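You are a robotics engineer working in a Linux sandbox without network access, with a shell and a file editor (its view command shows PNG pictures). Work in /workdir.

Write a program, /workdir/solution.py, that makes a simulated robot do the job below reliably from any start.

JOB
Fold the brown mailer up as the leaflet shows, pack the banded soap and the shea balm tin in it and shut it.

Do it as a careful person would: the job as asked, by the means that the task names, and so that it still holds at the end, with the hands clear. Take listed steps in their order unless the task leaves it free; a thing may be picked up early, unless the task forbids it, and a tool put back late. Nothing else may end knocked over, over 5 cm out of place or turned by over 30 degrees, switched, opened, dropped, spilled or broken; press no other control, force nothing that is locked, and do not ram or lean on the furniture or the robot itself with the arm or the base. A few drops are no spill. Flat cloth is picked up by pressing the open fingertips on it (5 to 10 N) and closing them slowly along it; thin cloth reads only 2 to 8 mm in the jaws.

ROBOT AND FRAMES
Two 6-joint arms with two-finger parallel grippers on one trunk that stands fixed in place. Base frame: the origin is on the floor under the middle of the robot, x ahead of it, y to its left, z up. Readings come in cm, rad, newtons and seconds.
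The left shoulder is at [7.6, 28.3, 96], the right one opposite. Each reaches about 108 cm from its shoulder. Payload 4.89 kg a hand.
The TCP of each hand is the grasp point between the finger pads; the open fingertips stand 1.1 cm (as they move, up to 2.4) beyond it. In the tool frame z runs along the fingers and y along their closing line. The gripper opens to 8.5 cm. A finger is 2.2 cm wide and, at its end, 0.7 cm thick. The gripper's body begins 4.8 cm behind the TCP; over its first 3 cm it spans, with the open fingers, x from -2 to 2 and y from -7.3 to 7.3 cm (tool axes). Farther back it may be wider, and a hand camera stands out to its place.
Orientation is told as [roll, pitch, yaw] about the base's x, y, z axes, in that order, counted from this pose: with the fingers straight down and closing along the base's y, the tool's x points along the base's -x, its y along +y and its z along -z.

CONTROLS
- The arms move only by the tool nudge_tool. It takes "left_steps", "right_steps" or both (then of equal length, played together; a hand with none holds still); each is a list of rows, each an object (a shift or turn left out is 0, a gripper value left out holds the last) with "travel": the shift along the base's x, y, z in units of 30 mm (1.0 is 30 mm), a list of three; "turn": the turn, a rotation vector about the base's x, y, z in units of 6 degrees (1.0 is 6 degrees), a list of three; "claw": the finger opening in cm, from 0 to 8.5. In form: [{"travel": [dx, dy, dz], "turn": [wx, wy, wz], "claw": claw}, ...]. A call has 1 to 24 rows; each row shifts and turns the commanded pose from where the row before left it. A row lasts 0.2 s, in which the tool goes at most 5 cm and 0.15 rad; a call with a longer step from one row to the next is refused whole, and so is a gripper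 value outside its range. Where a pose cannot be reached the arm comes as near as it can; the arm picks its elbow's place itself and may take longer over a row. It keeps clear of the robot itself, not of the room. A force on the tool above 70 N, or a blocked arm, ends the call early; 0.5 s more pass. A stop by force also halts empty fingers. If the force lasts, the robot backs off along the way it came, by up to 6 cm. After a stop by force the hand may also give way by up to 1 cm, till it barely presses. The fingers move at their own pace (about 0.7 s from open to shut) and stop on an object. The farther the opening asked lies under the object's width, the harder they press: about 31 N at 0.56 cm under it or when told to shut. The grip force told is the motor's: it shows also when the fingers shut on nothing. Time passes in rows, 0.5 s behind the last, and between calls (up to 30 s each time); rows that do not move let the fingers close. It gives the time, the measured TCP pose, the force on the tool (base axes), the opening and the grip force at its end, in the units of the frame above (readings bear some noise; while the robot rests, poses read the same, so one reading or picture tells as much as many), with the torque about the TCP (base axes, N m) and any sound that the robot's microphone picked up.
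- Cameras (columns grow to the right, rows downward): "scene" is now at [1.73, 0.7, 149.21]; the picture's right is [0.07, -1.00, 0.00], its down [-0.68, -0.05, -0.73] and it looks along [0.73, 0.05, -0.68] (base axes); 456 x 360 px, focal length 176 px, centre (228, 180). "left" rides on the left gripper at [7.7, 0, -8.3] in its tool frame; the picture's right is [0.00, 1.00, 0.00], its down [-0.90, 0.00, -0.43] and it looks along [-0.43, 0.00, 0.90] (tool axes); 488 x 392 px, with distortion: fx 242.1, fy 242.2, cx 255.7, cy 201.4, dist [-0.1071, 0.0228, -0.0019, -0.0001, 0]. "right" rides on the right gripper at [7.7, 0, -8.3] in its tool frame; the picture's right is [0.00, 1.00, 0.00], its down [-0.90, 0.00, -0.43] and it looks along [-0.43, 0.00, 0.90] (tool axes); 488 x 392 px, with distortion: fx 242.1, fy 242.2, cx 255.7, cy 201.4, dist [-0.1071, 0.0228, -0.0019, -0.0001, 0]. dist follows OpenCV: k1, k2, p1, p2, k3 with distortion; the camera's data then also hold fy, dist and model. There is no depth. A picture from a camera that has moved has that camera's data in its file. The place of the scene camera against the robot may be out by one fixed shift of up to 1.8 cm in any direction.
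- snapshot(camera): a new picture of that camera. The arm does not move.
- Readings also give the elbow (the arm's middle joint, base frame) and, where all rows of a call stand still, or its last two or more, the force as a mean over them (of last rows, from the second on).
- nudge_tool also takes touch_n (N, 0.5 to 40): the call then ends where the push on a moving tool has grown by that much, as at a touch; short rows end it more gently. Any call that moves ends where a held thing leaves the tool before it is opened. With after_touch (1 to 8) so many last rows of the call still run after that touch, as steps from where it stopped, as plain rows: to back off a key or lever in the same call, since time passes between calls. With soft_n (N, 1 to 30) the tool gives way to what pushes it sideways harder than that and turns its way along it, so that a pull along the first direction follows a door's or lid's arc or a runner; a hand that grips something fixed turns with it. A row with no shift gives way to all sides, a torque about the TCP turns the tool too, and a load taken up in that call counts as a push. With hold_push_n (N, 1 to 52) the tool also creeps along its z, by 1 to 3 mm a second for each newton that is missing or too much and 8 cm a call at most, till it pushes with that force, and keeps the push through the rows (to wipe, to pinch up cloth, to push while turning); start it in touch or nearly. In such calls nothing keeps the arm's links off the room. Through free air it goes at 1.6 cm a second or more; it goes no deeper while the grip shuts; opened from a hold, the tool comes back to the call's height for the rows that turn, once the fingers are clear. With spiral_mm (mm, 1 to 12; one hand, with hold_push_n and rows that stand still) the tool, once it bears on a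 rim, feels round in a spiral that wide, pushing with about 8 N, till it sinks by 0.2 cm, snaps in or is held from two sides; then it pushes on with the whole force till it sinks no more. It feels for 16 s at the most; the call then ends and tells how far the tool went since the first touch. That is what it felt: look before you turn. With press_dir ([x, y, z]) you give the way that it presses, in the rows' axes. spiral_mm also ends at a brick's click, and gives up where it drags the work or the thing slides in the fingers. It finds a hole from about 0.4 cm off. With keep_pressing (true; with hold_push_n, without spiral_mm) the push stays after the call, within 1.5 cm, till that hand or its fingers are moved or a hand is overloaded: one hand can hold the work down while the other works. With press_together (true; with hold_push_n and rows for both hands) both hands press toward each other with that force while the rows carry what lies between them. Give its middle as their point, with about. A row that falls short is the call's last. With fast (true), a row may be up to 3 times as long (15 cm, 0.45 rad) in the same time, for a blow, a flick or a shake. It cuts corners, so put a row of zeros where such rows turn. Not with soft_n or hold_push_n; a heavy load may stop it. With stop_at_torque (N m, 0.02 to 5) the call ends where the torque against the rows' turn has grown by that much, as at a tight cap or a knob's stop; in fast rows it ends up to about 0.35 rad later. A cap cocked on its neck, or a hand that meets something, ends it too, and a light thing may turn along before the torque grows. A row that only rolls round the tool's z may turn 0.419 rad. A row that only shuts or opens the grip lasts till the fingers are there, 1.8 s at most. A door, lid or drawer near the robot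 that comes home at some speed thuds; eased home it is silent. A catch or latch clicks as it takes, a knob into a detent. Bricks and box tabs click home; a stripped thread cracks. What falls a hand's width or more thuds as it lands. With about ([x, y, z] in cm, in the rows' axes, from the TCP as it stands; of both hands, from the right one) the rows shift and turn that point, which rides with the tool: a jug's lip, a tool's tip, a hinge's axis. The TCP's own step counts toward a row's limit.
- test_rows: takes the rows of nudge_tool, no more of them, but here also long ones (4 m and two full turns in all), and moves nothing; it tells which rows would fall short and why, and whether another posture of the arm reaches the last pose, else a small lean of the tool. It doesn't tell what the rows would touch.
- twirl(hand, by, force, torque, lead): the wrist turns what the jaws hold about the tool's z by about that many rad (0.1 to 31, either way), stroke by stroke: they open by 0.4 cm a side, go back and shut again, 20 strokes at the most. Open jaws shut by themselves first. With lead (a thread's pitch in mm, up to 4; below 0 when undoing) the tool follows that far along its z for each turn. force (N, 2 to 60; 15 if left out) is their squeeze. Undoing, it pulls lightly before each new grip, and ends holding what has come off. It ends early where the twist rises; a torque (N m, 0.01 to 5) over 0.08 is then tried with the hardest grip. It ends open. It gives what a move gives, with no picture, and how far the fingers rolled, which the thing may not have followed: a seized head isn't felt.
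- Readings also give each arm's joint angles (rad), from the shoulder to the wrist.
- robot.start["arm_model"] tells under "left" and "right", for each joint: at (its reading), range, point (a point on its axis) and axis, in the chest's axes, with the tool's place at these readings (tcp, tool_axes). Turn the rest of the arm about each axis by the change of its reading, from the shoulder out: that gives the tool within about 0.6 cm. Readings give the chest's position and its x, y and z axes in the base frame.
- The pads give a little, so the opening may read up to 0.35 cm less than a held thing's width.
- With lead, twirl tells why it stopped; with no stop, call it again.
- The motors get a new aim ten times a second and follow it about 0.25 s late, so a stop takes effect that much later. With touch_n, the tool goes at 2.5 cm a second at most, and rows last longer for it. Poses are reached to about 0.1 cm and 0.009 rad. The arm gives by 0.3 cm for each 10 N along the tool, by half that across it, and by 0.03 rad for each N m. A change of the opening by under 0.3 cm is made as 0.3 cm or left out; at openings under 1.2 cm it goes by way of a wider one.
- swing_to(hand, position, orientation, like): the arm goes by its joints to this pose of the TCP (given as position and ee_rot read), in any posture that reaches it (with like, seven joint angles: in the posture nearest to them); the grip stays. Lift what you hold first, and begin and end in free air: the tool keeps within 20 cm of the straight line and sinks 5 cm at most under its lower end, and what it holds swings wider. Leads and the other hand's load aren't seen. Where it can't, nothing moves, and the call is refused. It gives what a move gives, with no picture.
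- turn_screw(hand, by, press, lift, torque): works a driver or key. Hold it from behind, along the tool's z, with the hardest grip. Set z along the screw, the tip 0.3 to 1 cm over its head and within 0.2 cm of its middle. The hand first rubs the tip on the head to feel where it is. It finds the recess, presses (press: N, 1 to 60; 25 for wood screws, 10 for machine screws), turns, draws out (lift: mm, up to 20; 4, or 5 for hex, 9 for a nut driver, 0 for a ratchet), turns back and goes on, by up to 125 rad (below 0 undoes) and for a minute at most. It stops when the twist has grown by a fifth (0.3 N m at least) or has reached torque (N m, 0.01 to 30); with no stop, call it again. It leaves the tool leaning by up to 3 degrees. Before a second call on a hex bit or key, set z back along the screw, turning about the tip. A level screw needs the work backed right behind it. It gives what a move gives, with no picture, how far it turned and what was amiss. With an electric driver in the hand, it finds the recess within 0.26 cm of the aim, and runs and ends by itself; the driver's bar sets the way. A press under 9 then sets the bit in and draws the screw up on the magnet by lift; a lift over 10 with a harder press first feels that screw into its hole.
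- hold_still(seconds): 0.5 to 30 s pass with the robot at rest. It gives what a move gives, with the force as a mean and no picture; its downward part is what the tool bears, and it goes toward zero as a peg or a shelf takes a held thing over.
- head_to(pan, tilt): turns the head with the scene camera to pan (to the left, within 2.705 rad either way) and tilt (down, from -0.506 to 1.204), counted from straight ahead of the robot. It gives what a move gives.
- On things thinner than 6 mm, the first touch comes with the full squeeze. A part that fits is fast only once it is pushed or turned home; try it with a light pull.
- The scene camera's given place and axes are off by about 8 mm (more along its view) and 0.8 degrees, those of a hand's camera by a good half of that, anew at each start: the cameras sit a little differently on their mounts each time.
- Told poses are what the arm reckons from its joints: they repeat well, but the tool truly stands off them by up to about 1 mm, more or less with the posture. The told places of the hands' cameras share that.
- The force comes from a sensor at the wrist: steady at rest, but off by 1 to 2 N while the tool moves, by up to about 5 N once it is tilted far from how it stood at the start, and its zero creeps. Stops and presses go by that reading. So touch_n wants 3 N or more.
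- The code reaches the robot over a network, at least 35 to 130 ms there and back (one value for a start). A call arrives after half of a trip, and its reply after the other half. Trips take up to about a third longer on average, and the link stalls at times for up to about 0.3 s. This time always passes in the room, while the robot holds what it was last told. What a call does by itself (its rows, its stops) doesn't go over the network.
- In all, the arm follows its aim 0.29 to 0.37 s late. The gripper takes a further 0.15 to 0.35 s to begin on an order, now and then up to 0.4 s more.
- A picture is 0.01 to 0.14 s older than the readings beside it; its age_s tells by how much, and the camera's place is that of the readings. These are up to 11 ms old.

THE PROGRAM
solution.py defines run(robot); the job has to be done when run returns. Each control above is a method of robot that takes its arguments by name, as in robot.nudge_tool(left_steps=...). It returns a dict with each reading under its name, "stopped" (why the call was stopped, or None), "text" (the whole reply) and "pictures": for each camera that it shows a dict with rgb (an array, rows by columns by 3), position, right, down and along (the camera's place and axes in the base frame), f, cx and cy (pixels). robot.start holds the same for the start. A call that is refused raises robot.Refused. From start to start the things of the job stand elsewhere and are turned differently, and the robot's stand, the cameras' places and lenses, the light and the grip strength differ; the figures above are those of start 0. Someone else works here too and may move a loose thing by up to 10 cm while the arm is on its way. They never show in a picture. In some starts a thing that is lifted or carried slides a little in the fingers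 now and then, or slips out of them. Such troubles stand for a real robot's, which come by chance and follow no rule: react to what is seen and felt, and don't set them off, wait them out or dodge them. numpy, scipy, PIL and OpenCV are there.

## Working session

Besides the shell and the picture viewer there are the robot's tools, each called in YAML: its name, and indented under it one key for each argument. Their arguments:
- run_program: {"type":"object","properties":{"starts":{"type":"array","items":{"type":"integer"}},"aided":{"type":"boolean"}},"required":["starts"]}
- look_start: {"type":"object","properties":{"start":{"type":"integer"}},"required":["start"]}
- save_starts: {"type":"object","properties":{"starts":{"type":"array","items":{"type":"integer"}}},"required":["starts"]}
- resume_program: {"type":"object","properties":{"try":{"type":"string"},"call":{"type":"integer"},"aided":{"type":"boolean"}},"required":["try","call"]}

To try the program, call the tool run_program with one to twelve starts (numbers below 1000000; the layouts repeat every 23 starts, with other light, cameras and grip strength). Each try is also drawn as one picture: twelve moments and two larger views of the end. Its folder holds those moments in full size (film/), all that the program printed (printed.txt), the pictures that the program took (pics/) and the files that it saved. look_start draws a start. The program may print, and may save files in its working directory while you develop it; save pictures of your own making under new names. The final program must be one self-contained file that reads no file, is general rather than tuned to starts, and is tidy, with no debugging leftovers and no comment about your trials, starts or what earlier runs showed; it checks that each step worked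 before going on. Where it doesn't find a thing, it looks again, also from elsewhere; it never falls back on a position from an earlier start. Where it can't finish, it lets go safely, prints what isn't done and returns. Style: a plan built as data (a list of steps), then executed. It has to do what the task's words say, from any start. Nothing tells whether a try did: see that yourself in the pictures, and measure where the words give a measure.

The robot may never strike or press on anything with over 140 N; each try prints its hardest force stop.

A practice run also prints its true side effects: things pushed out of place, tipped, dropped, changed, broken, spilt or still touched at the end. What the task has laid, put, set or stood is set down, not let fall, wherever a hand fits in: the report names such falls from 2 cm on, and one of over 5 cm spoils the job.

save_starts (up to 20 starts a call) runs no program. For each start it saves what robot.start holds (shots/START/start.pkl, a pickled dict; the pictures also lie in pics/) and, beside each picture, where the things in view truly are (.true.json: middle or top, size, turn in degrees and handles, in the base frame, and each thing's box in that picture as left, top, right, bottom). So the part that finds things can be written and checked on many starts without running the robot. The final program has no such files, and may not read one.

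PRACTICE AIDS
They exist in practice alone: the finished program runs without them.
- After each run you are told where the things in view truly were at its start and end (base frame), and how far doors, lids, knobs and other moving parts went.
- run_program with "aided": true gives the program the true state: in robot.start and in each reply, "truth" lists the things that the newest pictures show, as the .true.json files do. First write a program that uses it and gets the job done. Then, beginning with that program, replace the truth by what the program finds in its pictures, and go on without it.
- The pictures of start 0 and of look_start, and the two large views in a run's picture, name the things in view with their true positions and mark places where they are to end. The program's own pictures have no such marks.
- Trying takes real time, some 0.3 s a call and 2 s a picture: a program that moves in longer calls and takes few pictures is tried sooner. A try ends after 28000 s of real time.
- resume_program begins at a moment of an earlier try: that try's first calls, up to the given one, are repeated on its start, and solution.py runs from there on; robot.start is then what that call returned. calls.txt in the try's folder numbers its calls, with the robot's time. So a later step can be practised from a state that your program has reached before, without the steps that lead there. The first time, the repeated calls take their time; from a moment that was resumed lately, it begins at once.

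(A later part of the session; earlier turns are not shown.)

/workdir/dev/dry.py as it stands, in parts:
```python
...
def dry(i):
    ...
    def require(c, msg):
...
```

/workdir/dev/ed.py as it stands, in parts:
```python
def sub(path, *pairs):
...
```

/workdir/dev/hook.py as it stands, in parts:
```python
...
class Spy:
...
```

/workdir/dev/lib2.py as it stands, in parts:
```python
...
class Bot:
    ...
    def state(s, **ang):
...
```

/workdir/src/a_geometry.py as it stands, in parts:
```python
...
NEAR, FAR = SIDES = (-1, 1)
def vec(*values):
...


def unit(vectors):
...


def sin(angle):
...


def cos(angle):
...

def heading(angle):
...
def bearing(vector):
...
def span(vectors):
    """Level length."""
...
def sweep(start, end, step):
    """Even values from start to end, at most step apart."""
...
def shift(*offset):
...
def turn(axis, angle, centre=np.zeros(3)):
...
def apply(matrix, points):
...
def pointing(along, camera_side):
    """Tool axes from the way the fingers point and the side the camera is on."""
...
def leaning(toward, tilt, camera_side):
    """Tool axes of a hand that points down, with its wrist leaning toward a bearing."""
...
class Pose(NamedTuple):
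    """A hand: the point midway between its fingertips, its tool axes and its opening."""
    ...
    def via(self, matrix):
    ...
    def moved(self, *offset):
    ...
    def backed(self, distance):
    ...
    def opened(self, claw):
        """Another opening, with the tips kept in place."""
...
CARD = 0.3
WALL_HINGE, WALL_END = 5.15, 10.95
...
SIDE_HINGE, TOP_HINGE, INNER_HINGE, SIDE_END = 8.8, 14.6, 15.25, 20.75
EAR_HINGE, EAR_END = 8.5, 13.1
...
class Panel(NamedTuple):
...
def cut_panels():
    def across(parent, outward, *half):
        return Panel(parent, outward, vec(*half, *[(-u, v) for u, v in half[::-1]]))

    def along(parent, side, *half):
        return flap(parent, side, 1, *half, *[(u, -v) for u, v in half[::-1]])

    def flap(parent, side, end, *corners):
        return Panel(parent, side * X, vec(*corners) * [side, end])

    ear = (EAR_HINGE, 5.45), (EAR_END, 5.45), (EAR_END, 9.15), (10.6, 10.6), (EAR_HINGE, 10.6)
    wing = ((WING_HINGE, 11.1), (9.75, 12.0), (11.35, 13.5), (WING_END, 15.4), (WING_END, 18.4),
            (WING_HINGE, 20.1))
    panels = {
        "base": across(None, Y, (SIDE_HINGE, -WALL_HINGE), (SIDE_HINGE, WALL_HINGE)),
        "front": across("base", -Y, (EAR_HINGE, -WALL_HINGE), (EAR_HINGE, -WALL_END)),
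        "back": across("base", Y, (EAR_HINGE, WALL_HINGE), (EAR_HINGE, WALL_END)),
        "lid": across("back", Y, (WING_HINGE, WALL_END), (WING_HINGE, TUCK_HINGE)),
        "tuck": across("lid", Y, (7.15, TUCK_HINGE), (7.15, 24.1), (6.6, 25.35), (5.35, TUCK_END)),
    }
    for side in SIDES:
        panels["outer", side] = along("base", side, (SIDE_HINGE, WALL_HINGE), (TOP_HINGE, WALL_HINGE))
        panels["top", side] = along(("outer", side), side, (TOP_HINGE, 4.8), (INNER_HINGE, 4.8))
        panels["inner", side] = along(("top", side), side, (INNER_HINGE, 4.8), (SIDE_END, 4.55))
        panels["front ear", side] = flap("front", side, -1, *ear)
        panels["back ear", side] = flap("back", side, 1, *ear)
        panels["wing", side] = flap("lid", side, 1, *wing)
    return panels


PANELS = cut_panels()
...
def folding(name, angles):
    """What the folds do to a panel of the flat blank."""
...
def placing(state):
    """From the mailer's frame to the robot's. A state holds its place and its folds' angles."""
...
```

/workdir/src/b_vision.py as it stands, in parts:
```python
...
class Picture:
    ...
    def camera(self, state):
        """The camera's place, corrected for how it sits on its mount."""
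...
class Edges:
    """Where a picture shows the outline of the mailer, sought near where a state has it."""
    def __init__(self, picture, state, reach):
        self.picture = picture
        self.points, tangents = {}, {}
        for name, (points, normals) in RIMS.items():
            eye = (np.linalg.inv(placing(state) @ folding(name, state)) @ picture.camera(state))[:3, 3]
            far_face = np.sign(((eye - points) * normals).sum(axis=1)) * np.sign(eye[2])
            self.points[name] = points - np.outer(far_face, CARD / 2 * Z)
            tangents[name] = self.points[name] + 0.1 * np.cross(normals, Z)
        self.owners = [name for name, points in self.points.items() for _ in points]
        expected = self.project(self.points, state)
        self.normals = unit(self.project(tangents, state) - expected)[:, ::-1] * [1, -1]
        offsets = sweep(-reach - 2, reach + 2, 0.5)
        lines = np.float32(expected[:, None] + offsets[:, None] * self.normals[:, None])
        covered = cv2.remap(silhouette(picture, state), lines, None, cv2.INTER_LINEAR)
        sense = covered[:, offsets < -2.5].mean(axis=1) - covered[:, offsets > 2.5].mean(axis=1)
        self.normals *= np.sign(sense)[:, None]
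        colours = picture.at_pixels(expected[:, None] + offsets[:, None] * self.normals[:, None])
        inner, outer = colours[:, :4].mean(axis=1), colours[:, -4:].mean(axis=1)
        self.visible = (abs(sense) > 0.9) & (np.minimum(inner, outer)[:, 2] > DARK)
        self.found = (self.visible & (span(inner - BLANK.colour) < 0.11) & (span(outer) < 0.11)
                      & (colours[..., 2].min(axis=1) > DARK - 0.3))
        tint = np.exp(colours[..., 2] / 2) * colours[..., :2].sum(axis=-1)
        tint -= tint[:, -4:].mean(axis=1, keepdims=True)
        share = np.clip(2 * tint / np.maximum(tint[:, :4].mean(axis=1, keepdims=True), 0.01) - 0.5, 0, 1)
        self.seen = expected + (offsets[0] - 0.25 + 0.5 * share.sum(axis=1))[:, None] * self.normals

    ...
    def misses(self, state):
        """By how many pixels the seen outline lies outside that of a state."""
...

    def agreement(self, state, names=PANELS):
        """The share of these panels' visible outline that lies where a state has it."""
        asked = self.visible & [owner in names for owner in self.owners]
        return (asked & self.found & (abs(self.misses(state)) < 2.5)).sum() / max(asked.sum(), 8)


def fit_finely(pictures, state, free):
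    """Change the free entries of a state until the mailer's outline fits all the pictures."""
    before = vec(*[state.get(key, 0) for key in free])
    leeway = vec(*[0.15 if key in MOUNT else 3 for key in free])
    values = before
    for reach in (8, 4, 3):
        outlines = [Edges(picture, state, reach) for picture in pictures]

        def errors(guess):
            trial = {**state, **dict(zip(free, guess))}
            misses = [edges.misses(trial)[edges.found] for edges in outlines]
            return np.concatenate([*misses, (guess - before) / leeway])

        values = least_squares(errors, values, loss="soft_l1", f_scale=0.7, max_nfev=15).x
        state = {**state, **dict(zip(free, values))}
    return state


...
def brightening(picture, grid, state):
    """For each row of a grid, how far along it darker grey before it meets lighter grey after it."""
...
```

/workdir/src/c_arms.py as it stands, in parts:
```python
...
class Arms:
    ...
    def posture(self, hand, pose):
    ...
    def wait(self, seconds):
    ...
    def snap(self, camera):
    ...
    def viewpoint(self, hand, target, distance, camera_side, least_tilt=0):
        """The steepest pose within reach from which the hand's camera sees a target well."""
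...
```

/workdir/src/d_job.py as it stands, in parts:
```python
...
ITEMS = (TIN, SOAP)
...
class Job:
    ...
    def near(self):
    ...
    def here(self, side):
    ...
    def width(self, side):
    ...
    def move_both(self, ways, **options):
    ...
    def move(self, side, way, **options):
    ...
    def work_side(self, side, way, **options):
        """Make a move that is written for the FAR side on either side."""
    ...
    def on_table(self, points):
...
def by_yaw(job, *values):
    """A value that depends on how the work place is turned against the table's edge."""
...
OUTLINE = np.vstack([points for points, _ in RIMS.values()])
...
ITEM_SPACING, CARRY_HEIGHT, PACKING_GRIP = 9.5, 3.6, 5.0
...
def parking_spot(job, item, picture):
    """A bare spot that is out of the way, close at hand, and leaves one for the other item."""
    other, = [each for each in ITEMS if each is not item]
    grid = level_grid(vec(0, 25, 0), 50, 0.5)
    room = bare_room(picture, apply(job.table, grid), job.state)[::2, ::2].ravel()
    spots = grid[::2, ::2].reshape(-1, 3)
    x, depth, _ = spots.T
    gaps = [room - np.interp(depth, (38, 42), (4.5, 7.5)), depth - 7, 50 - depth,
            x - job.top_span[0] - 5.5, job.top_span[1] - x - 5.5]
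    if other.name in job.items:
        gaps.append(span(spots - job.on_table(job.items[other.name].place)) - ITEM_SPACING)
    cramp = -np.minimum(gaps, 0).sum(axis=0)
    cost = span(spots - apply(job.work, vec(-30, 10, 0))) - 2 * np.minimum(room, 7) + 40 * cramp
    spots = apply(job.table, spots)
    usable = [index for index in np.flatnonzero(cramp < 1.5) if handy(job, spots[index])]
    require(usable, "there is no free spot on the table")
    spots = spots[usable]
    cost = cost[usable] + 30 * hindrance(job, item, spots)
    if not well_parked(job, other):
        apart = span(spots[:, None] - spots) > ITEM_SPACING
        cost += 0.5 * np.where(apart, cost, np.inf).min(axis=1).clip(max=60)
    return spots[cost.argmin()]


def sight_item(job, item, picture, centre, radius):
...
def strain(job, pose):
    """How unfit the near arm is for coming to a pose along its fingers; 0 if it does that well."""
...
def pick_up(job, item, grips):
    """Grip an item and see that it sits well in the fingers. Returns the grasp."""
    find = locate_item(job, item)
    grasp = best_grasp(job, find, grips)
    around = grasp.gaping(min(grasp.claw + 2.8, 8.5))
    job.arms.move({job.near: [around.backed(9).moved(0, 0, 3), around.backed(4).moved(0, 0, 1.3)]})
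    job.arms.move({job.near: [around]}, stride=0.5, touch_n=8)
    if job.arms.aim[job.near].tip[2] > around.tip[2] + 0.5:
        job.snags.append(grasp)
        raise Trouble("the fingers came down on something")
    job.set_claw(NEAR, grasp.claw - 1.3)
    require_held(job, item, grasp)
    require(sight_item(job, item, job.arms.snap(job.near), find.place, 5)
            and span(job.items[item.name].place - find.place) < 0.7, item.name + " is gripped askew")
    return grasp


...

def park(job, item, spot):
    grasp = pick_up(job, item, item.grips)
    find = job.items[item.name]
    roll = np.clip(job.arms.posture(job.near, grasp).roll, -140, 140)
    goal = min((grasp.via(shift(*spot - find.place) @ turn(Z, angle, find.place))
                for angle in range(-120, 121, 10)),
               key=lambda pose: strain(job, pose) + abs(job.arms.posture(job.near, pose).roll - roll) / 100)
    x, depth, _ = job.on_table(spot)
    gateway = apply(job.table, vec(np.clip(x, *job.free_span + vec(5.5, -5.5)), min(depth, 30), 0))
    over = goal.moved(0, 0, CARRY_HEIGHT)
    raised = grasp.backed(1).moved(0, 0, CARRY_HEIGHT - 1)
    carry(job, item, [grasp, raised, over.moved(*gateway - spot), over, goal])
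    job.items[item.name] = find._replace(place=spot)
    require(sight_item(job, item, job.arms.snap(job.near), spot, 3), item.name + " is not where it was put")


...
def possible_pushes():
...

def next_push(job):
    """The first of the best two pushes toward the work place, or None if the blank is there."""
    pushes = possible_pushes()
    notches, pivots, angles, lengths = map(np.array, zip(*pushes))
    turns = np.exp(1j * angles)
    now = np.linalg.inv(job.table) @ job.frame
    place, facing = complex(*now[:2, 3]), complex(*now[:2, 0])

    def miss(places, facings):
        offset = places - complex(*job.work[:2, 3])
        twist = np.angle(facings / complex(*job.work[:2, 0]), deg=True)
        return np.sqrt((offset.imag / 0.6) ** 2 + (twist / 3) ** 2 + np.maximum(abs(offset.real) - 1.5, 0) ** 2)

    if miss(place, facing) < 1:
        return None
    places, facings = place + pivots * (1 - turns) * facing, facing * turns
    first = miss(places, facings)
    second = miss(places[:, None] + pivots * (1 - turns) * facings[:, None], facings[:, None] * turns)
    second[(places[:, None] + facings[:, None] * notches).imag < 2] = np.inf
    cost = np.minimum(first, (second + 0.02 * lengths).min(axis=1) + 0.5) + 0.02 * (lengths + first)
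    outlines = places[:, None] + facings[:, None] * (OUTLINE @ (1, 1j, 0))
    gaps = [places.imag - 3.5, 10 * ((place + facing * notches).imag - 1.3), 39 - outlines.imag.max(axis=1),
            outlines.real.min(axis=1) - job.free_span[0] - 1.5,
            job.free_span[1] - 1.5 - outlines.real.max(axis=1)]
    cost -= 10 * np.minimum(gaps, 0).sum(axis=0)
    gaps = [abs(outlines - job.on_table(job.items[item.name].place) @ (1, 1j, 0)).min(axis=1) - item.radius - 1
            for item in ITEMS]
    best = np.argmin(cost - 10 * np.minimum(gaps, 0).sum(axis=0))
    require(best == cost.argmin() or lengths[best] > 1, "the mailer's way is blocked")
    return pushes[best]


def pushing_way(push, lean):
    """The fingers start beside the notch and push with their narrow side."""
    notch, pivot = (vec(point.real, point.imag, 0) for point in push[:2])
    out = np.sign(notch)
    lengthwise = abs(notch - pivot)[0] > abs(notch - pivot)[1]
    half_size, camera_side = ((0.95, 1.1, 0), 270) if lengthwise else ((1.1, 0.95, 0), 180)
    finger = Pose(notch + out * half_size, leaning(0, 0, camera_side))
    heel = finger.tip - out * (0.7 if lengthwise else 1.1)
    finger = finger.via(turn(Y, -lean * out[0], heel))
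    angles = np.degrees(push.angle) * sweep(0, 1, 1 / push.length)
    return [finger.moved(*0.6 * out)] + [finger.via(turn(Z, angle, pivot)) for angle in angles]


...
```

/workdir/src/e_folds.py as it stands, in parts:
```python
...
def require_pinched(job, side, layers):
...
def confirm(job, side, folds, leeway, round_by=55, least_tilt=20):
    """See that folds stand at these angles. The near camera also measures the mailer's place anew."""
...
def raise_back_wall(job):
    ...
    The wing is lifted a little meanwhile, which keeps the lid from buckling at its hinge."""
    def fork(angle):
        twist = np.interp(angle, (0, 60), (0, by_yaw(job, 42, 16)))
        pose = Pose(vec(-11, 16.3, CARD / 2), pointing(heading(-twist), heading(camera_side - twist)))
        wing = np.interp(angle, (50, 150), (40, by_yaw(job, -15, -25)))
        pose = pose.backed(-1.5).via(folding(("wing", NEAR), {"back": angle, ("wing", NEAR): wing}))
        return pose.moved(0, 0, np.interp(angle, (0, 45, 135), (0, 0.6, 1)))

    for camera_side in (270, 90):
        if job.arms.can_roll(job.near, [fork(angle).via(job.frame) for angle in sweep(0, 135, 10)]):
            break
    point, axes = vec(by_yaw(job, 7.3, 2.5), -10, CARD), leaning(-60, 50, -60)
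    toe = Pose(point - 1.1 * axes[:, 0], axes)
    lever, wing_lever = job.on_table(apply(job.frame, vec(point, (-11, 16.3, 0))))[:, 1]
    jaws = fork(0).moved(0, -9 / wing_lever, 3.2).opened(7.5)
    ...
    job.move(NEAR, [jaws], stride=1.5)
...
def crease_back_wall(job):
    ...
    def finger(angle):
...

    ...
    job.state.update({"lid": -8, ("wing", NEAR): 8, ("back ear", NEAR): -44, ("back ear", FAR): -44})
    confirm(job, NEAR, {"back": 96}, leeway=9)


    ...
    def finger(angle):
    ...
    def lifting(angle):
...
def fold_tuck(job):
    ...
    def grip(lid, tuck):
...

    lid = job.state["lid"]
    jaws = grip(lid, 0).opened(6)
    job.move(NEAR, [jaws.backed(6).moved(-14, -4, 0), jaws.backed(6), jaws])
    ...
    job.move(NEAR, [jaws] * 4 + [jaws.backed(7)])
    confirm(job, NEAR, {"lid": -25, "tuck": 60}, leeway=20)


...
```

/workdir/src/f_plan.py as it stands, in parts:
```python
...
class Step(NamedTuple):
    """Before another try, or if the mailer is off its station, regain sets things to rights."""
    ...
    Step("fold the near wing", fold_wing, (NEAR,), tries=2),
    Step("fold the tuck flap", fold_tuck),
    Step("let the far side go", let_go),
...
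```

View /workdir/runs/055_start57/film.png

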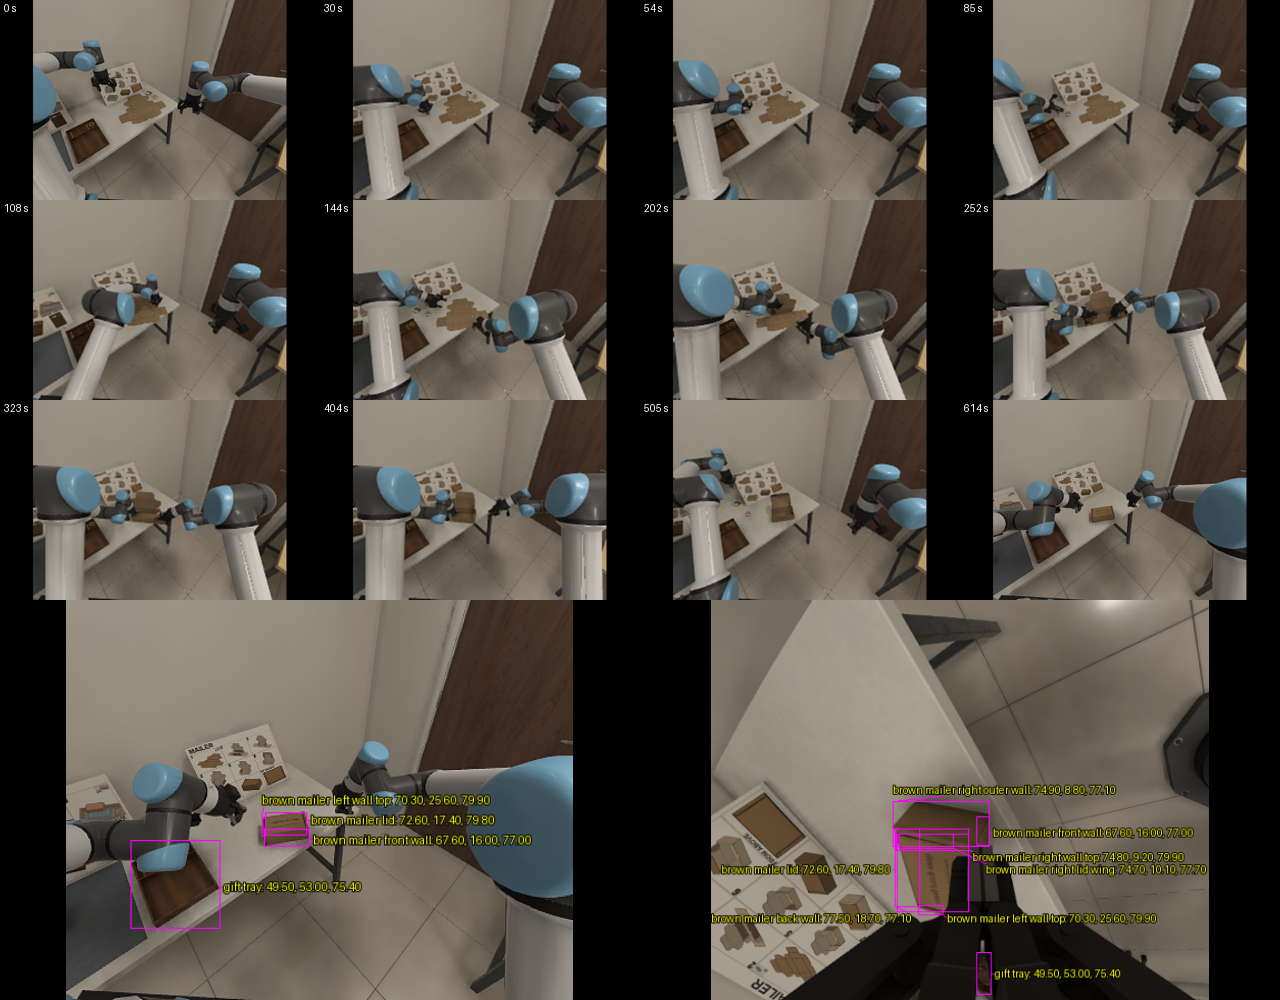

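```bash
cd /workdir && awk 'length>100 {print FILENAME":"FNR": "$0}' src/*.py; python3 -m pyflakes --version 2>&1 | head -1; python3 -m pycodestyle --version 2>&1 | head -1
```

```text
src/a_geometry.py:183:         panels["outer", side] = along("base", side, (SIDE_HINGE, WALL_HINGE), (TOP_HINGE, WALL_HINGE))
src/b_vision.py:23:             [vec((-1.35, -2.5), (1.35, -2.5), (1.35, 2.5), (-1.35, 2.5))], 2.0, 0.2, range(0, 180, 3))
src/b_vision.py:109:         _, score, _, (column, row) = cv2.minMaxLoc(cv2.matchTemplate(evidence, stencil, cv2.TM_CCORR))
src/b_vision.py:155:             eye = (np.linalg.inv(placing(state) @ folding(name, state)) @ picture.camera(state))[:3, 3]
src/b_vision.py:174:         share = np.clip(2 * tint / np.maximum(tint[:, :4].mean(axis=1, keepdims=True), 0.01) - 0.5, 0, 1)
src/b_vision.py:238:     """For each row of a grid, how far along it darker grey before it meets lighter grey after it."""
src/b_vision.py:253:         contrast = np.mean([brightening(each, apply(frame, grid), state) for each in pictures], axis=0)
src/c_arms.py:65:         """A pose, leaned about its tip if it lies a little too far from the shoulder or too near."""
src/c_arms.py:83:             axes = turn(unit(normal), share * tilt)[:3, :3] @ start.axes @ turn(Z, share * roll)[:3, :3]
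src/d_job.py:54:         ways = {self.hands[side]: [pose.via(self.frame) for pose in way] for side, way in ways.items()}
src/d_job.py:75:         start, view = self.arms.aim[hand], self.arms.viewpoint(hand, target, distance, camera_side, least_tilt)
src/d_job.py:130:     job.state = dict(zip("xyz", best.place), yaw=best.yaw, handedness=1 if job.near == "left" else -1)
src/d_job.py:207:         cost = span(ways).max() + 0.15 * abs(x) + 5 * cramp + 2 * max(yaw - bearing(ways[0]) - 128, 0)
src/d_job.py:357:             and span(job.items[item.name].place - find.place) < 0.7, item.name + " is gripped askew")
src/d_job.py:385:                key=lambda pose: strain(job, pose) + abs(job.arms.posture(job.near, pose).roll - roll) / 100)
src/d_job.py:392:     require(sight_item(job, item, job.arms.snap(job.near), spot, 3), item.name + " is not where it was put")
src/d_job.py:419:     """Set an item down in its half of the mailer. The hand leans so that it clears the side wall."""
src/d_job.py:473:         return np.sqrt((offset.imag / 0.6) ** 2 + (twist / 3) ** 2 + np.maximum(abs(offset.real) - 1.5, 0) ** 2)
src/d_job.py:479:     second = miss(places[:, None] + pivots * (1 - turns) * facings[:, None], facings[:, None] * turns)
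src/d_job.py:483:     gaps = [places.imag - 3.5, 10 * ((place + facing * notches).imag - 1.3), 39 - outlines.imag.max(axis=1),
src/d_job.py:487:     gaps = [abs(outlines - job.on_table(job.items[item.name].place) @ (1, 1j, 0)).min(axis=1) - item.radius - 1
src/e_folds.py:6:     require(abs(job.width(side) - layers * CARD) < 0.12 + 0.08 * layers, "the fingers missed the card")
src/e_folds.py:93:     """See that folds stand at these angles. The near camera also measures the mailer's place anew."""
src/e_folds.py:94:     picture = job.look_at_mailer((3 * side, 1, 6), 38, 270 + round_by * side, side=side, least_tilt=least_tilt)
src/e_folds.py:97:     require(Edges(picture, state, 3).agreement(state) > 0.4, "the mailer does not look as it should")
src/e_folds.py:126:         pose = Pose(vec(-11, 16.3, CARD / 2), pointing(heading(-twist), heading(camera_side - twist)))
src/e_folds.py:143:     job.move_both({FAR: [toe.moved(0, 0, 0.2), toe.moved(0, 0, 1.5)], NEAR: [fork(0)] * 2}, stride=0.5)
src/e_folds.py:166:     job.move(NEAR, [finger(angle) for angle in sweep(177, 80, 12.2)] + [finger(80).moved(-12, 3, 5)])
src/e_folds.py:169:                    NEAR: [Pose(vec(-19, 7, 12), leaning(165, 35, 165)), Pose(vec(-22, -2, 16), leaning(200, 30, 200))]})
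src/e_folds.py:170:     job.state.update({"lid": -8, ("wing", NEAR): 8, ("back ear", NEAR): -44, ("back ear", FAR): -44})
src/e_folds.py:182:     job.move(FAR, [finger(0).moved(*offset) for offset in ((2, -3.6, 4), (2, -3.5, -1.2), (0, 0, -1.2))])
src/e_folds.py:197:         way_in = [finger(start, gap=2).moved(*offset) for offset in ((6, -1, 5), (4.5, 0.5, 2), (0, 0, 0))]
src/e_folds.py:202:     confirm(job, side, {("front ear", side): 90, ("back ear", side): 90, "back": 88}, leeway=30, round_by=85)
src/e_folds.py:229:     job.work_side(side, [lifting(angle) for angle in sweep(90, 45, 15)] + [jaws(21, 9.5, 50), jaws(23, 3, 50)])
src/e_folds.py:233:     job.work_side(side, [jaws(9, 3.8, 0, 3.5)] * 2 + [jaws(9, z, 0, 3.1) for z in (2.8, 2.2, 1.6, 1.1)])
src/e_folds.py:270:     job.work_side(side, [jaws(3.5 * cos(angle), 3.5 * sin(angle) - 0.7) for angle in sweep(0, 90, 15)]
src/e_folds.py:274:     job.work_side(side, [jaws(out, 2.8) for out in (*[-2.8] * 4, -1.5, 0, 3, 6, 9)] + [jaws(11, 10)])
src/e_folds.py:320:     job.move(NEAR, [jaws(lid, 6, 10) for lid in sweep(90, 75, 3)] + [jaws(75, 6, 10).moved(-4, 0, 9)])
python3.13: No module named pyflakes
python3.13: No module named pycodestyle
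```

```bash
cd /workdir && cat > dev/trace.py <<'EOF'

_ga = Spy.__getattr__
def _traced(s, name):
    f = _ga(s, name)
    def call(**k):
        open('/tmp/trace.txt', 'a').write(name + json.dumps(k, default=float) + '\n'); return f(**k)
    return call
Spy.__getattr__ = _traced
EOF
cat > dev/trace.sh <<'EOF'
#!/bin/bash
# trace.sh OUT : all robot calls of dry runs 2 and 21
cd /workdir; python3 dev/build.py extra=dev/trace.py; rm -f /tmp/trace.txt; OMP_NUM_THREADS=1 python3 dev/dry.py 2 21 | grep "^dry"
python3 -c "
import re,sys
open('$1','w').write(re.sub(r'-?\d+\.\d+(e-?\d+)?|-?\d+e-\d+',lambda m:'%.3f'%(round(float(m.group())+1e-7,3)+0.0),open('/tmp/trace.txt').read()))"
EOF
chmod +x dev/trace.sh; diff -rq src bak/src_055; dev/trace.sh /tmp/before.txt
python3 - <<'EOF'
exec(open('dev/ed.py').read())
sub('src/a_geometry.py',
 ('''        panels["outer", side] = along("base", side, (SIDE_HINGE, WALL_HINGE), (TOP_HINGE, WALL_HINGE))
''','''        panels["outer", side] = along("base", side, *outer)
'''),
 ('''    ear = (EAR_HINGE, 5.45),''','''    outer = (SIDE_HINGE, WALL_HINGE), (TOP_HINGE, WALL_HINGE)
    ear = (EAR_HINGE, 5.45),'''))
sub('src/b_vision.py',
 ('''(-1.35, 2.5))], 2.0, 0.2, range(0, 180, 3))''','''(-1.35, 2.5))],
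            2.0, 0.2, range(0, 180, 3))'''),
 ('''        _, score, _, (column, row) = cv2.minMaxLoc(cv2.matchTemplate(evidence, stencil, cv2.TM_CCORR))
''','''        scores = cv2.matchTemplate(evidence, stencil, cv2.TM_CCORR)
        _, score, _, (column, row) = cv2.minMaxLoc(scores)
'''),
 ('''            eye = (np.linalg.inv(placing(state) @ folding(name, state)) @ picture.camera(state))[:3, 3]
''','''            unfolding = np.linalg.inv(placing(state) @ folding(name, state))
            eye = apply(unfolding, picture.camera(state)[:3, 3])
'''),
 ('''        share = np.clip(2 * tint / np.maximum(tint[:, :4].mean(axis=1, keepdims=True), 0.01) - 0.5, 0, 1)
''','''        tint /= np.maximum(tint[:, :4].mean(axis=1, keepdims=True), 0.01)
        share = np.clip(2 * tint - 0.5, 0, 1)
'''),
 ('''        self.owners = [name for name, points in self.points.items() for _ in points]
''',''),
 (('    def agreement(self, state, names=PANELS):','\n\ndef fit_finely'),'''    def agreement(self, state):
        """The share of the visible outline that lies where a state has it."""
        return (self.found & (abs(self.misses(state)) < 2.5)).sum() / max(self.visible.sum(), 8)
'''),
 ('"""For each row of a grid, how far along it darker grey before it meets lighter grey after it."""','"""For each row of a grid, the share of it along which darker grey gives way to lighter."""'),
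 ('''        contrast = np.mean([brightening(each, apply(frame, grid), state) for each in pictures], axis=0)
        contrast = np.convolve(contrast, np.ones(3) / 3, "same")
''','''        contrasts = [brightening(picture, apply(frame, grid), state) for picture in pictures]
        contrast = np.convolve(np.mean(contrasts, axis=0), np.ones(3) / 3, "same")
'''))
sub('src/c_arms.py',
 ('"""A pose, leaned about its tip if it lies a little too far from the shoulder or too near."""','"""A pose, leaned about its tip if it is a little too far from the shoulder or too near."""'),
 ('''            axes = turn(unit(normal), share * tilt)[:3, :3] @ start.axes @ turn(Z, share * roll)[:3, :3]
''','''            rolled = start.axes @ turn(Z, share * roll)[:3, :3]
            axes = turn(unit(normal), share * tilt)[:3, :3] @ rolled
'''))
sub('src/d_job.py',
 ('''        ways = {self.hands[side]: [pose.via(self.frame) for pose in way] for side, way in ways.items()}
        return self.arms.move(ways, **options)
''','''        return self.arms.move({self.hands[side]: [pose.via(self.frame) for pose in way]
                               for side, way in ways.items()}, **options)
'''),
 ('''        start, view = self.arms.aim[hand], self.arms.viewpoint(hand, target, distance, camera_side, least_tilt)
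''','''        start = self.arms.aim[hand]
        view = self.arms.viewpoint(hand, target, distance, camera_side, least_tilt)
'''),
 ('''    job.state = dict(zip("xyz", best.place), yaw=best.yaw, handedness=1 if job.near == "left" else -1)
''','''    handedness = 1 if job.near == "left" else -1
    job.state = dict(zip("xyz", best.place), yaw=best.yaw, handedness=handedness)
'''),
 ('''        cost = span(ways).max() + 0.15 * abs(x) + 5 * cramp + 2 * max(yaw - bearing(ways[0]) - 128, 0)
''','''        twist = max(yaw - bearing(ways[0]) - 128, 0)
        cost = span(ways).max() + 0.15 * abs(x) + 5 * cramp + 2 * twist
'''),
 ('''    require(sight_item(job, item, job.arms.snap(job.near), find.place, 5)
            and span(job.items[item.name].place - find.place) < 0.7, item.name + " is gripped askew")
''','''    sighted = sight_item(job, item, job.arms.snap(job.near), find.place, 5)
    offset = span(job.items[item.name].place - find.place)
    require(sighted and offset < 0.7, item.name + " is gripped askew")
'''),
 (('def park(job, item, spot):','    x, depth, _ = job.on_table(spot)'),'''def park(job, item, spot):
    """Move an item to a spot, turned so that the arm is at ease there."""
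    def unease(pose):
        return strain(job, pose) + abs(job.arms.posture(job.near, pose).roll - roll) / 100

    grasp = pick_up(job, item, item.grips)
    find = job.items[item.name]
    roll = np.clip(job.arms.posture(job.near, grasp).roll, -140, 140)
    goal = min((grasp.via(shift(*spot - find.place) @ turn(Z, angle, find.place))
                for angle in range(-120, 121, 10)), key=unease)
'''),
 ('''    require(sight_item(job, item, job.arms.snap(job.near), spot, 3), item.name + " is not where it was put")
''','''    sighted = sight_item(job, item, job.arms.snap(job.near), spot, 3)
    require(sighted, item.name + " is not where it was put")
'''),
 ('"""Set an item down in its half of the mailer. The hand leans so that it clears the side wall."""','"""Set an item down in its half of the mailer. The hand leans to clear the side wall."""'),
 (('def next_push(job):','def pushing_way('),'''def next_push(job):
    """The first of the best two pushes toward the work place, or None if the blank is there."""
    def miss(places, facings):
        offset = places - complex(*job.work[:2, 3])
        aside = np.maximum(abs(offset.real) - 1.5, 0)
        twist = np.angle(facings / complex(*job.work[:2, 0]), deg=True)
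        return np.sqrt(aside ** 2 + (offset.imag / 0.6) ** 2 + (twist / 3) ** 2)

    def gap_to(item):
        centre = complex(*job.on_table(job.items[item.name].place)[:2])
        return abs(outlines - centre).min(axis=1) - item.radius - 1

    now = np.linalg.inv(job.table) @ job.frame
    place, facing = complex(*now[:2, 3]), complex(*now[:2, 0])
    if miss(place, facing) < 1:
        return None
    pushes = possible_pushes()
    notches, pivots, angles, lengths = map(np.array, zip(*pushes))
    turns = np.exp(1j * angles)
    shifts = pivots * (1 - turns)
    places, facings = place + shifts * facing, facing * turns
    first = miss(places, facings)
    second = miss(places[:, None] + shifts * facings[:, None], facings[:, None] * turns)
    second[(places[:, None] + facings[:, None] * notches).imag < 2] = np.inf
    cost = np.minimum(first, (second + 0.02 * lengths).min(axis=1) + 0.5) + 0.02 * (lengths + first)
    outlines = places[:, None] + facings[:, None] * (OUTLINE @ (1, 1j, 0))
    gaps = [places.imag - 3.5,
            10 * ((place + facing * notches).imag - 1.3),
            39 - outlines.imag.max(axis=1),
            outlines.real.min(axis=1) - job.free_span[0] - 1.5,
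            job.free_span[1] - 1.5 - outlines.real.max(axis=1)]
    cost -= 10 * np.minimum(gaps, 0).sum(axis=0)
    best = np.argmin(cost - 10 * np.minimum([gap_to(item) for item in ITEMS], 0).sum(axis=0))
    require(best == cost.argmin() or lengths[best] > 1, "the mailer's way is blocked")
    return pushes[best]


'''),
 ('''        apart = span(spots[:, None] - spots) > ITEM_SPACING
        cost += 0.5 * np.where(apart, cost, np.inf)''','''        spaced = span(spots[:, None] - spots) > ITEM_SPACING
        cost += 0.5 * np.where(spaced, cost, np.inf)'''))
sub('src/e_folds.py',
 ('''    require(abs(job.width(side) - layers * CARD) < 0.12 + 0.08 * layers, "the fingers missed the card")
''','''    error = abs(job.width(side) - layers * CARD)
    require(error < 0.12 + 0.08 * layers, "the fingers missed the card")
'''),
 ('"""See that folds stand at these angles. The near camera also measures the mailer\'s place anew."""','"""See that folds stand at these angles. The near camera also measures the mailer\'s place."""'),
 ('270 + round_by * side, side=side, least_tilt=least_tilt)','270 + round_by * side,\n                                 side=side, least_tilt=least_tilt)'),
 ('''    require(Edges(picture, state, 3).agreement(state) > 0.4, "the mailer does not look as it should")
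''','''    agreement = Edges(picture, state, 3).agreement(state)
    require(agreement > 0.4, "the mailer does not look as it should")
'''),
 (('        pose = Pose(vec(-11, 16.3, CARD / 2), pointing(','        return pose.moved(0, 0, np.interp(angle, (0, 45, 135)'),'''        axes = pointing(heading(-twist), heading(camera_side - twist))
        wing = np.interp(angle, (50, 150), (40, by_yaw(job, -15, -25)))
        fold = folding(("wing", NEAR), {"back": angle, ("wing", NEAR): wing})
        pose = Pose(on_wing, axes).backed(-1.5).via(fold)
'''),
 ('''    for camera_side in (270, 90):
''','''    on_wing = vec(-11, 16.3, CARD / 2)
    for camera_side in (270, 90):
'''),
 ('vec(point, (-11, 16.3, 0))','vec(point, on_wing)'),
 ('''    job.move_both({FAR: [toe.moved(0, 0, 0.2), toe.moved(0, 0, 1.5)], NEAR: [fork(0)] * 2}, stride=0.5)
''','''    job.move_both({FAR: [toe.moved(0, 0, 0.2), toe.moved(0, 0, 1.5)], NEAR: [fork(0)] * 2},
                  stride=0.5)
'''),
 (('    job.move(NEAR, [finger(angle) for angle in sweep(177, 80, 12.2)] +','    confirm(job, NEAR, {"back": 96}'),'''    job.move(NEAR, [*map(finger, sweep(177, 80, 12.2)), finger(80).moved(-12, 3, 5)])
    lifted_off = job.here(FAR).moved(0, 0, 3)
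    job.move_both({FAR: [lifted_off, lifted_off.moved(by_yaw(job, 7, 12), by_yaw(job, -8, -3), 3)],
                   NEAR: [Pose(vec(-19, 7, 12), leaning(165, 35, 165)),
                          Pose(vec(-22, -2, 16), leaning(200, 30, 200))]})
    job.state.update({"lid": -8, ("wing", NEAR): 8, **{("back ear", side): -44 for side in SIDES}})
'''),
 ('''    job.move(FAR, [finger(0).moved(*offset) for offset in ((2, -3.6, 4), (2, -3.5, -1.2), (0, 0, -1.2))])
''','''    way_in = (2, -3.6, 4), (2, -3.5, -1.2), (0, 0, -1.2)
    job.move(FAR, [finger(0).moved(*offset) for offset in way_in])
'''),
 ('''        way_in = [finger(start, gap=2).moved(*offset) for offset in ((6, -1, 5), (4.5, 0.5, 2), (0, 0, 0))]
''','''        ready = finger(start, gap=2)
        way_in = [ready.moved(6, -1, 5), ready.moved(4.5, 0.5, 2), ready]
'''),
 ('''    confirm(job, side, {("front ear", side): 90, ("back ear", side): 90, "back": 88}, leeway=30, round_by=85)
''','''    square = {("front ear", side): 90, ("back ear", side): 90, "back": 88}
    confirm(job, side, square, leeway=30, round_by=85)
'''),
 ('''    job.work_side(side, [lifting(angle) for angle in sweep(90, 45, 15)] + [jaws(21, 9.5, 50), jaws(23, 3, 50)])
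''','''    job.work_side(side, [*map(lifting, sweep(90, 45, 15)), jaws(21, 9.5, 50), jaws(23, 3, 50)])
'''),
 ('''    job.work_side(side, [jaws(9, 3.8, 0, 3.5)] * 2 + [jaws(9, z, 0, 3.1) for z in (2.8, 2.2, 1.6, 1.1)])
''','''    sinking = [jaws(9, z, 0, 3.1) for z in (2.8, 2.2, 1.6, 1.1)]
    job.work_side(side, [jaws(9, 3.8, 0, 3.5)] * 2 + sinking)
'''),
 ('''    job.work_side(side, [jaws(3.5 * cos(angle), 3.5 * sin(angle) - 0.7) for angle in sweep(0, 90, 15)]
                  + [jaws(out, 2.8) for out in sweep(-0.7, -2.8, 0.71)])
''','''    arc = [jaws(3.5 * cos(angle), 3.5 * sin(angle) - 0.7) for angle in sweep(0, 90, 15)]
    job.work_side(side, arc + [jaws(out, 2.8) for out in sweep(-0.7, -2.8, 0.71)])
'''),
 ('''    job.work_side(side, [jaws(out, 2.8) for out in (*[-2.8] * 4, -1.5, 0, 3, 6, 9)] + [jaws(11, 10)])
''','''    way_out = [jaws(out, 2.8) for out in (-1.5, 0, 3, 6, 9)]
    job.work_side(side, [jaws(-2.8, 2.8)] * 4 + way_out + [jaws(11, 10)])
'''),
 (('    lid = job.state["lid"]\n    jaws = grip(lid, 0)','    confirm(job, NEAR, {"lid": -25, "tuck": 60}'),'''    start, bent, relaxed = (job.state["lid"], job.state.get("tuck", 0)), (-52, 108), (-25, 62)
    jaws = grip(*start).opened(6)
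    job.move(NEAR, [jaws.backed(6).moved(-14, -4, 0), jaws.backed(6), jaws])
    job.move(NEAR, [grip(*start)] * 6)
    require_pinched(job, NEAR, layers=1)
    job.move(NEAR, [grip(*angles) for angles in np.linspace(start, bent, 16)])
    job.arms.wait(4)
    job.move(NEAR, [grip(*angles) for angles in np.linspace(bent, relaxed, 6)])
    jaws = grip(*relaxed).opened(4)
    job.move(NEAR, [jaws] * 4 + [jaws.backed(7)])
'''),
 ('''    job.move(NEAR, [jaws(lid, 6, 10) for lid in sweep(90, 75, 3)] + [jaws(75, 6, 10).moved(-4, 0, 9)])
''','''    way_out = [jaws(lid, 6, 10) for lid in sweep(90, 75, 3)]
    job.move(NEAR, way_out + [way_out[-1].moved(-4, 0, 9)])
'''))
sub('src/f_plan.py', ('Step("fold the tuck flap", fold_tuck),','Step("fold the tuck flap", fold_tuck, tries=2, regain=refind_mailer),'))
EOF
awk 'length>100 {print FILENAME":"FNR": "$0}' src/*.py; dev/trace.sh /tmp/after.txt; wc -l /tmp/before.txt /tmp/after.txt; diff /tmp/before.txt /tmp/after.txt | wc -l
```

```text
dry 2 left 268 calls 523 s shoulders [-43. -62.] [ 39. -84.]
dry 21 right 271 calls 536 s shoulders [ 44. -67.] [-32. -32.]
dry 2 left 268 calls 523 s shoulders [-43. -62.] [ 39. -84.]
dry 21 right 271 calls 536 s shoulders [ 44. -67.] [-32. -32.]
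    539 /tmp/before.txt
    539 /tmp/after.txt
   1078 total
4
```

```bash
cd /workdir && diff /tmp/before.txt /tmp/after.txt | cut -c1-600 | head -20; wc -l src/*.py; ls dev; ls bak
```

```text
12c12
< nudge_tool{"left_steps": [{"travel": [0.000, 0.000, 0.933], "turn": [0.000, 0.000, 0.000]}, {"travel": [0.000, 0.000, 0.933], "turn": [0.000, 0.000, 0.000]}, {"travel": [0.000, 0.000, 0.933], "turn": [0.000, 0.000, 0.000]}, {"travel": [0.000, 0.000, 0.933], "turn": [0.000, 0.000, 0.000]}, {"travel": [0.000, 0.000, 0.933], "turn": [0.000, 0.000, 0.000]}], "right_steps": [{"travel": [0.000, 0.000, 0.000], "turn": [0.000, 0.000, 0.000]}, {"travel": [0.000, 0.000, 0.000], "turn": [0.000, 0.000, 0.000]}, {"travel": [0.000, 0.000, 0.000], "turn": [0.000, 0.000, 0.000]}, {"travel": [0.000, 0.000, 0
---
> nudge_tool{"left_steps": [{"travel": [0.000, 0.000, 1.167], "turn": [0.000, 0.000, 0.000]}, {"travel": [0.000, 0.000, 1.167], "turn": [0.000, 0.000, 0.000]}, {"travel": [0.000, 0.000, 1.167], "turn": [0.000, 0.000, 0.000]}, {"travel": [0.000, 0.000, 1.167], "turn": [0.000, 0.000, 0.000]}], "right_steps": [{"travel": [0.000, 0.000, 0.000], "turn": [0.000, 0.000, 0.000]}, {"travel": [0.000, 0.000, 0.000], "turn": [0.000, 0.000, 0.000]}, {"travel": [0.000, 0.000, 0.000], "turn": [0.000, 0.000, 0.000]}, {"travel": [0.000, 0.000, 0.000], "turn": [0.000, 0.000, 0.000]}]}
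  228 src/a_geometry.py
  274 src/b_vision.py
  162 src/c_arms.py
  541 src/d_job.py
  336 src/e_folds.py
   85 src/f_plan.py
 1626 total
away.py
both.py
build.py
col.py
dry.py
dryall.sh
e1.py
e2.py
e3.py
e3_041.py
e4.py
e5.py
ed.py
geo.py
go.sh
hook.py
kin.py
lay.py
lib0.py
lib1.py
lib2.py
log.sh
mock.py
pics.py
rect.py
seg.sh
sh.py
split.py
sum.py
t1.py
t10.py
t11.py
t12.py
t13.py
t2.py
t3.py
t4.py
t5.py
t6.py
t7.py
t8.py
t9.py
trace.py
trace.sh
vt.py
x1.py
src_044
src_050
src_051
src_054
src_055
```

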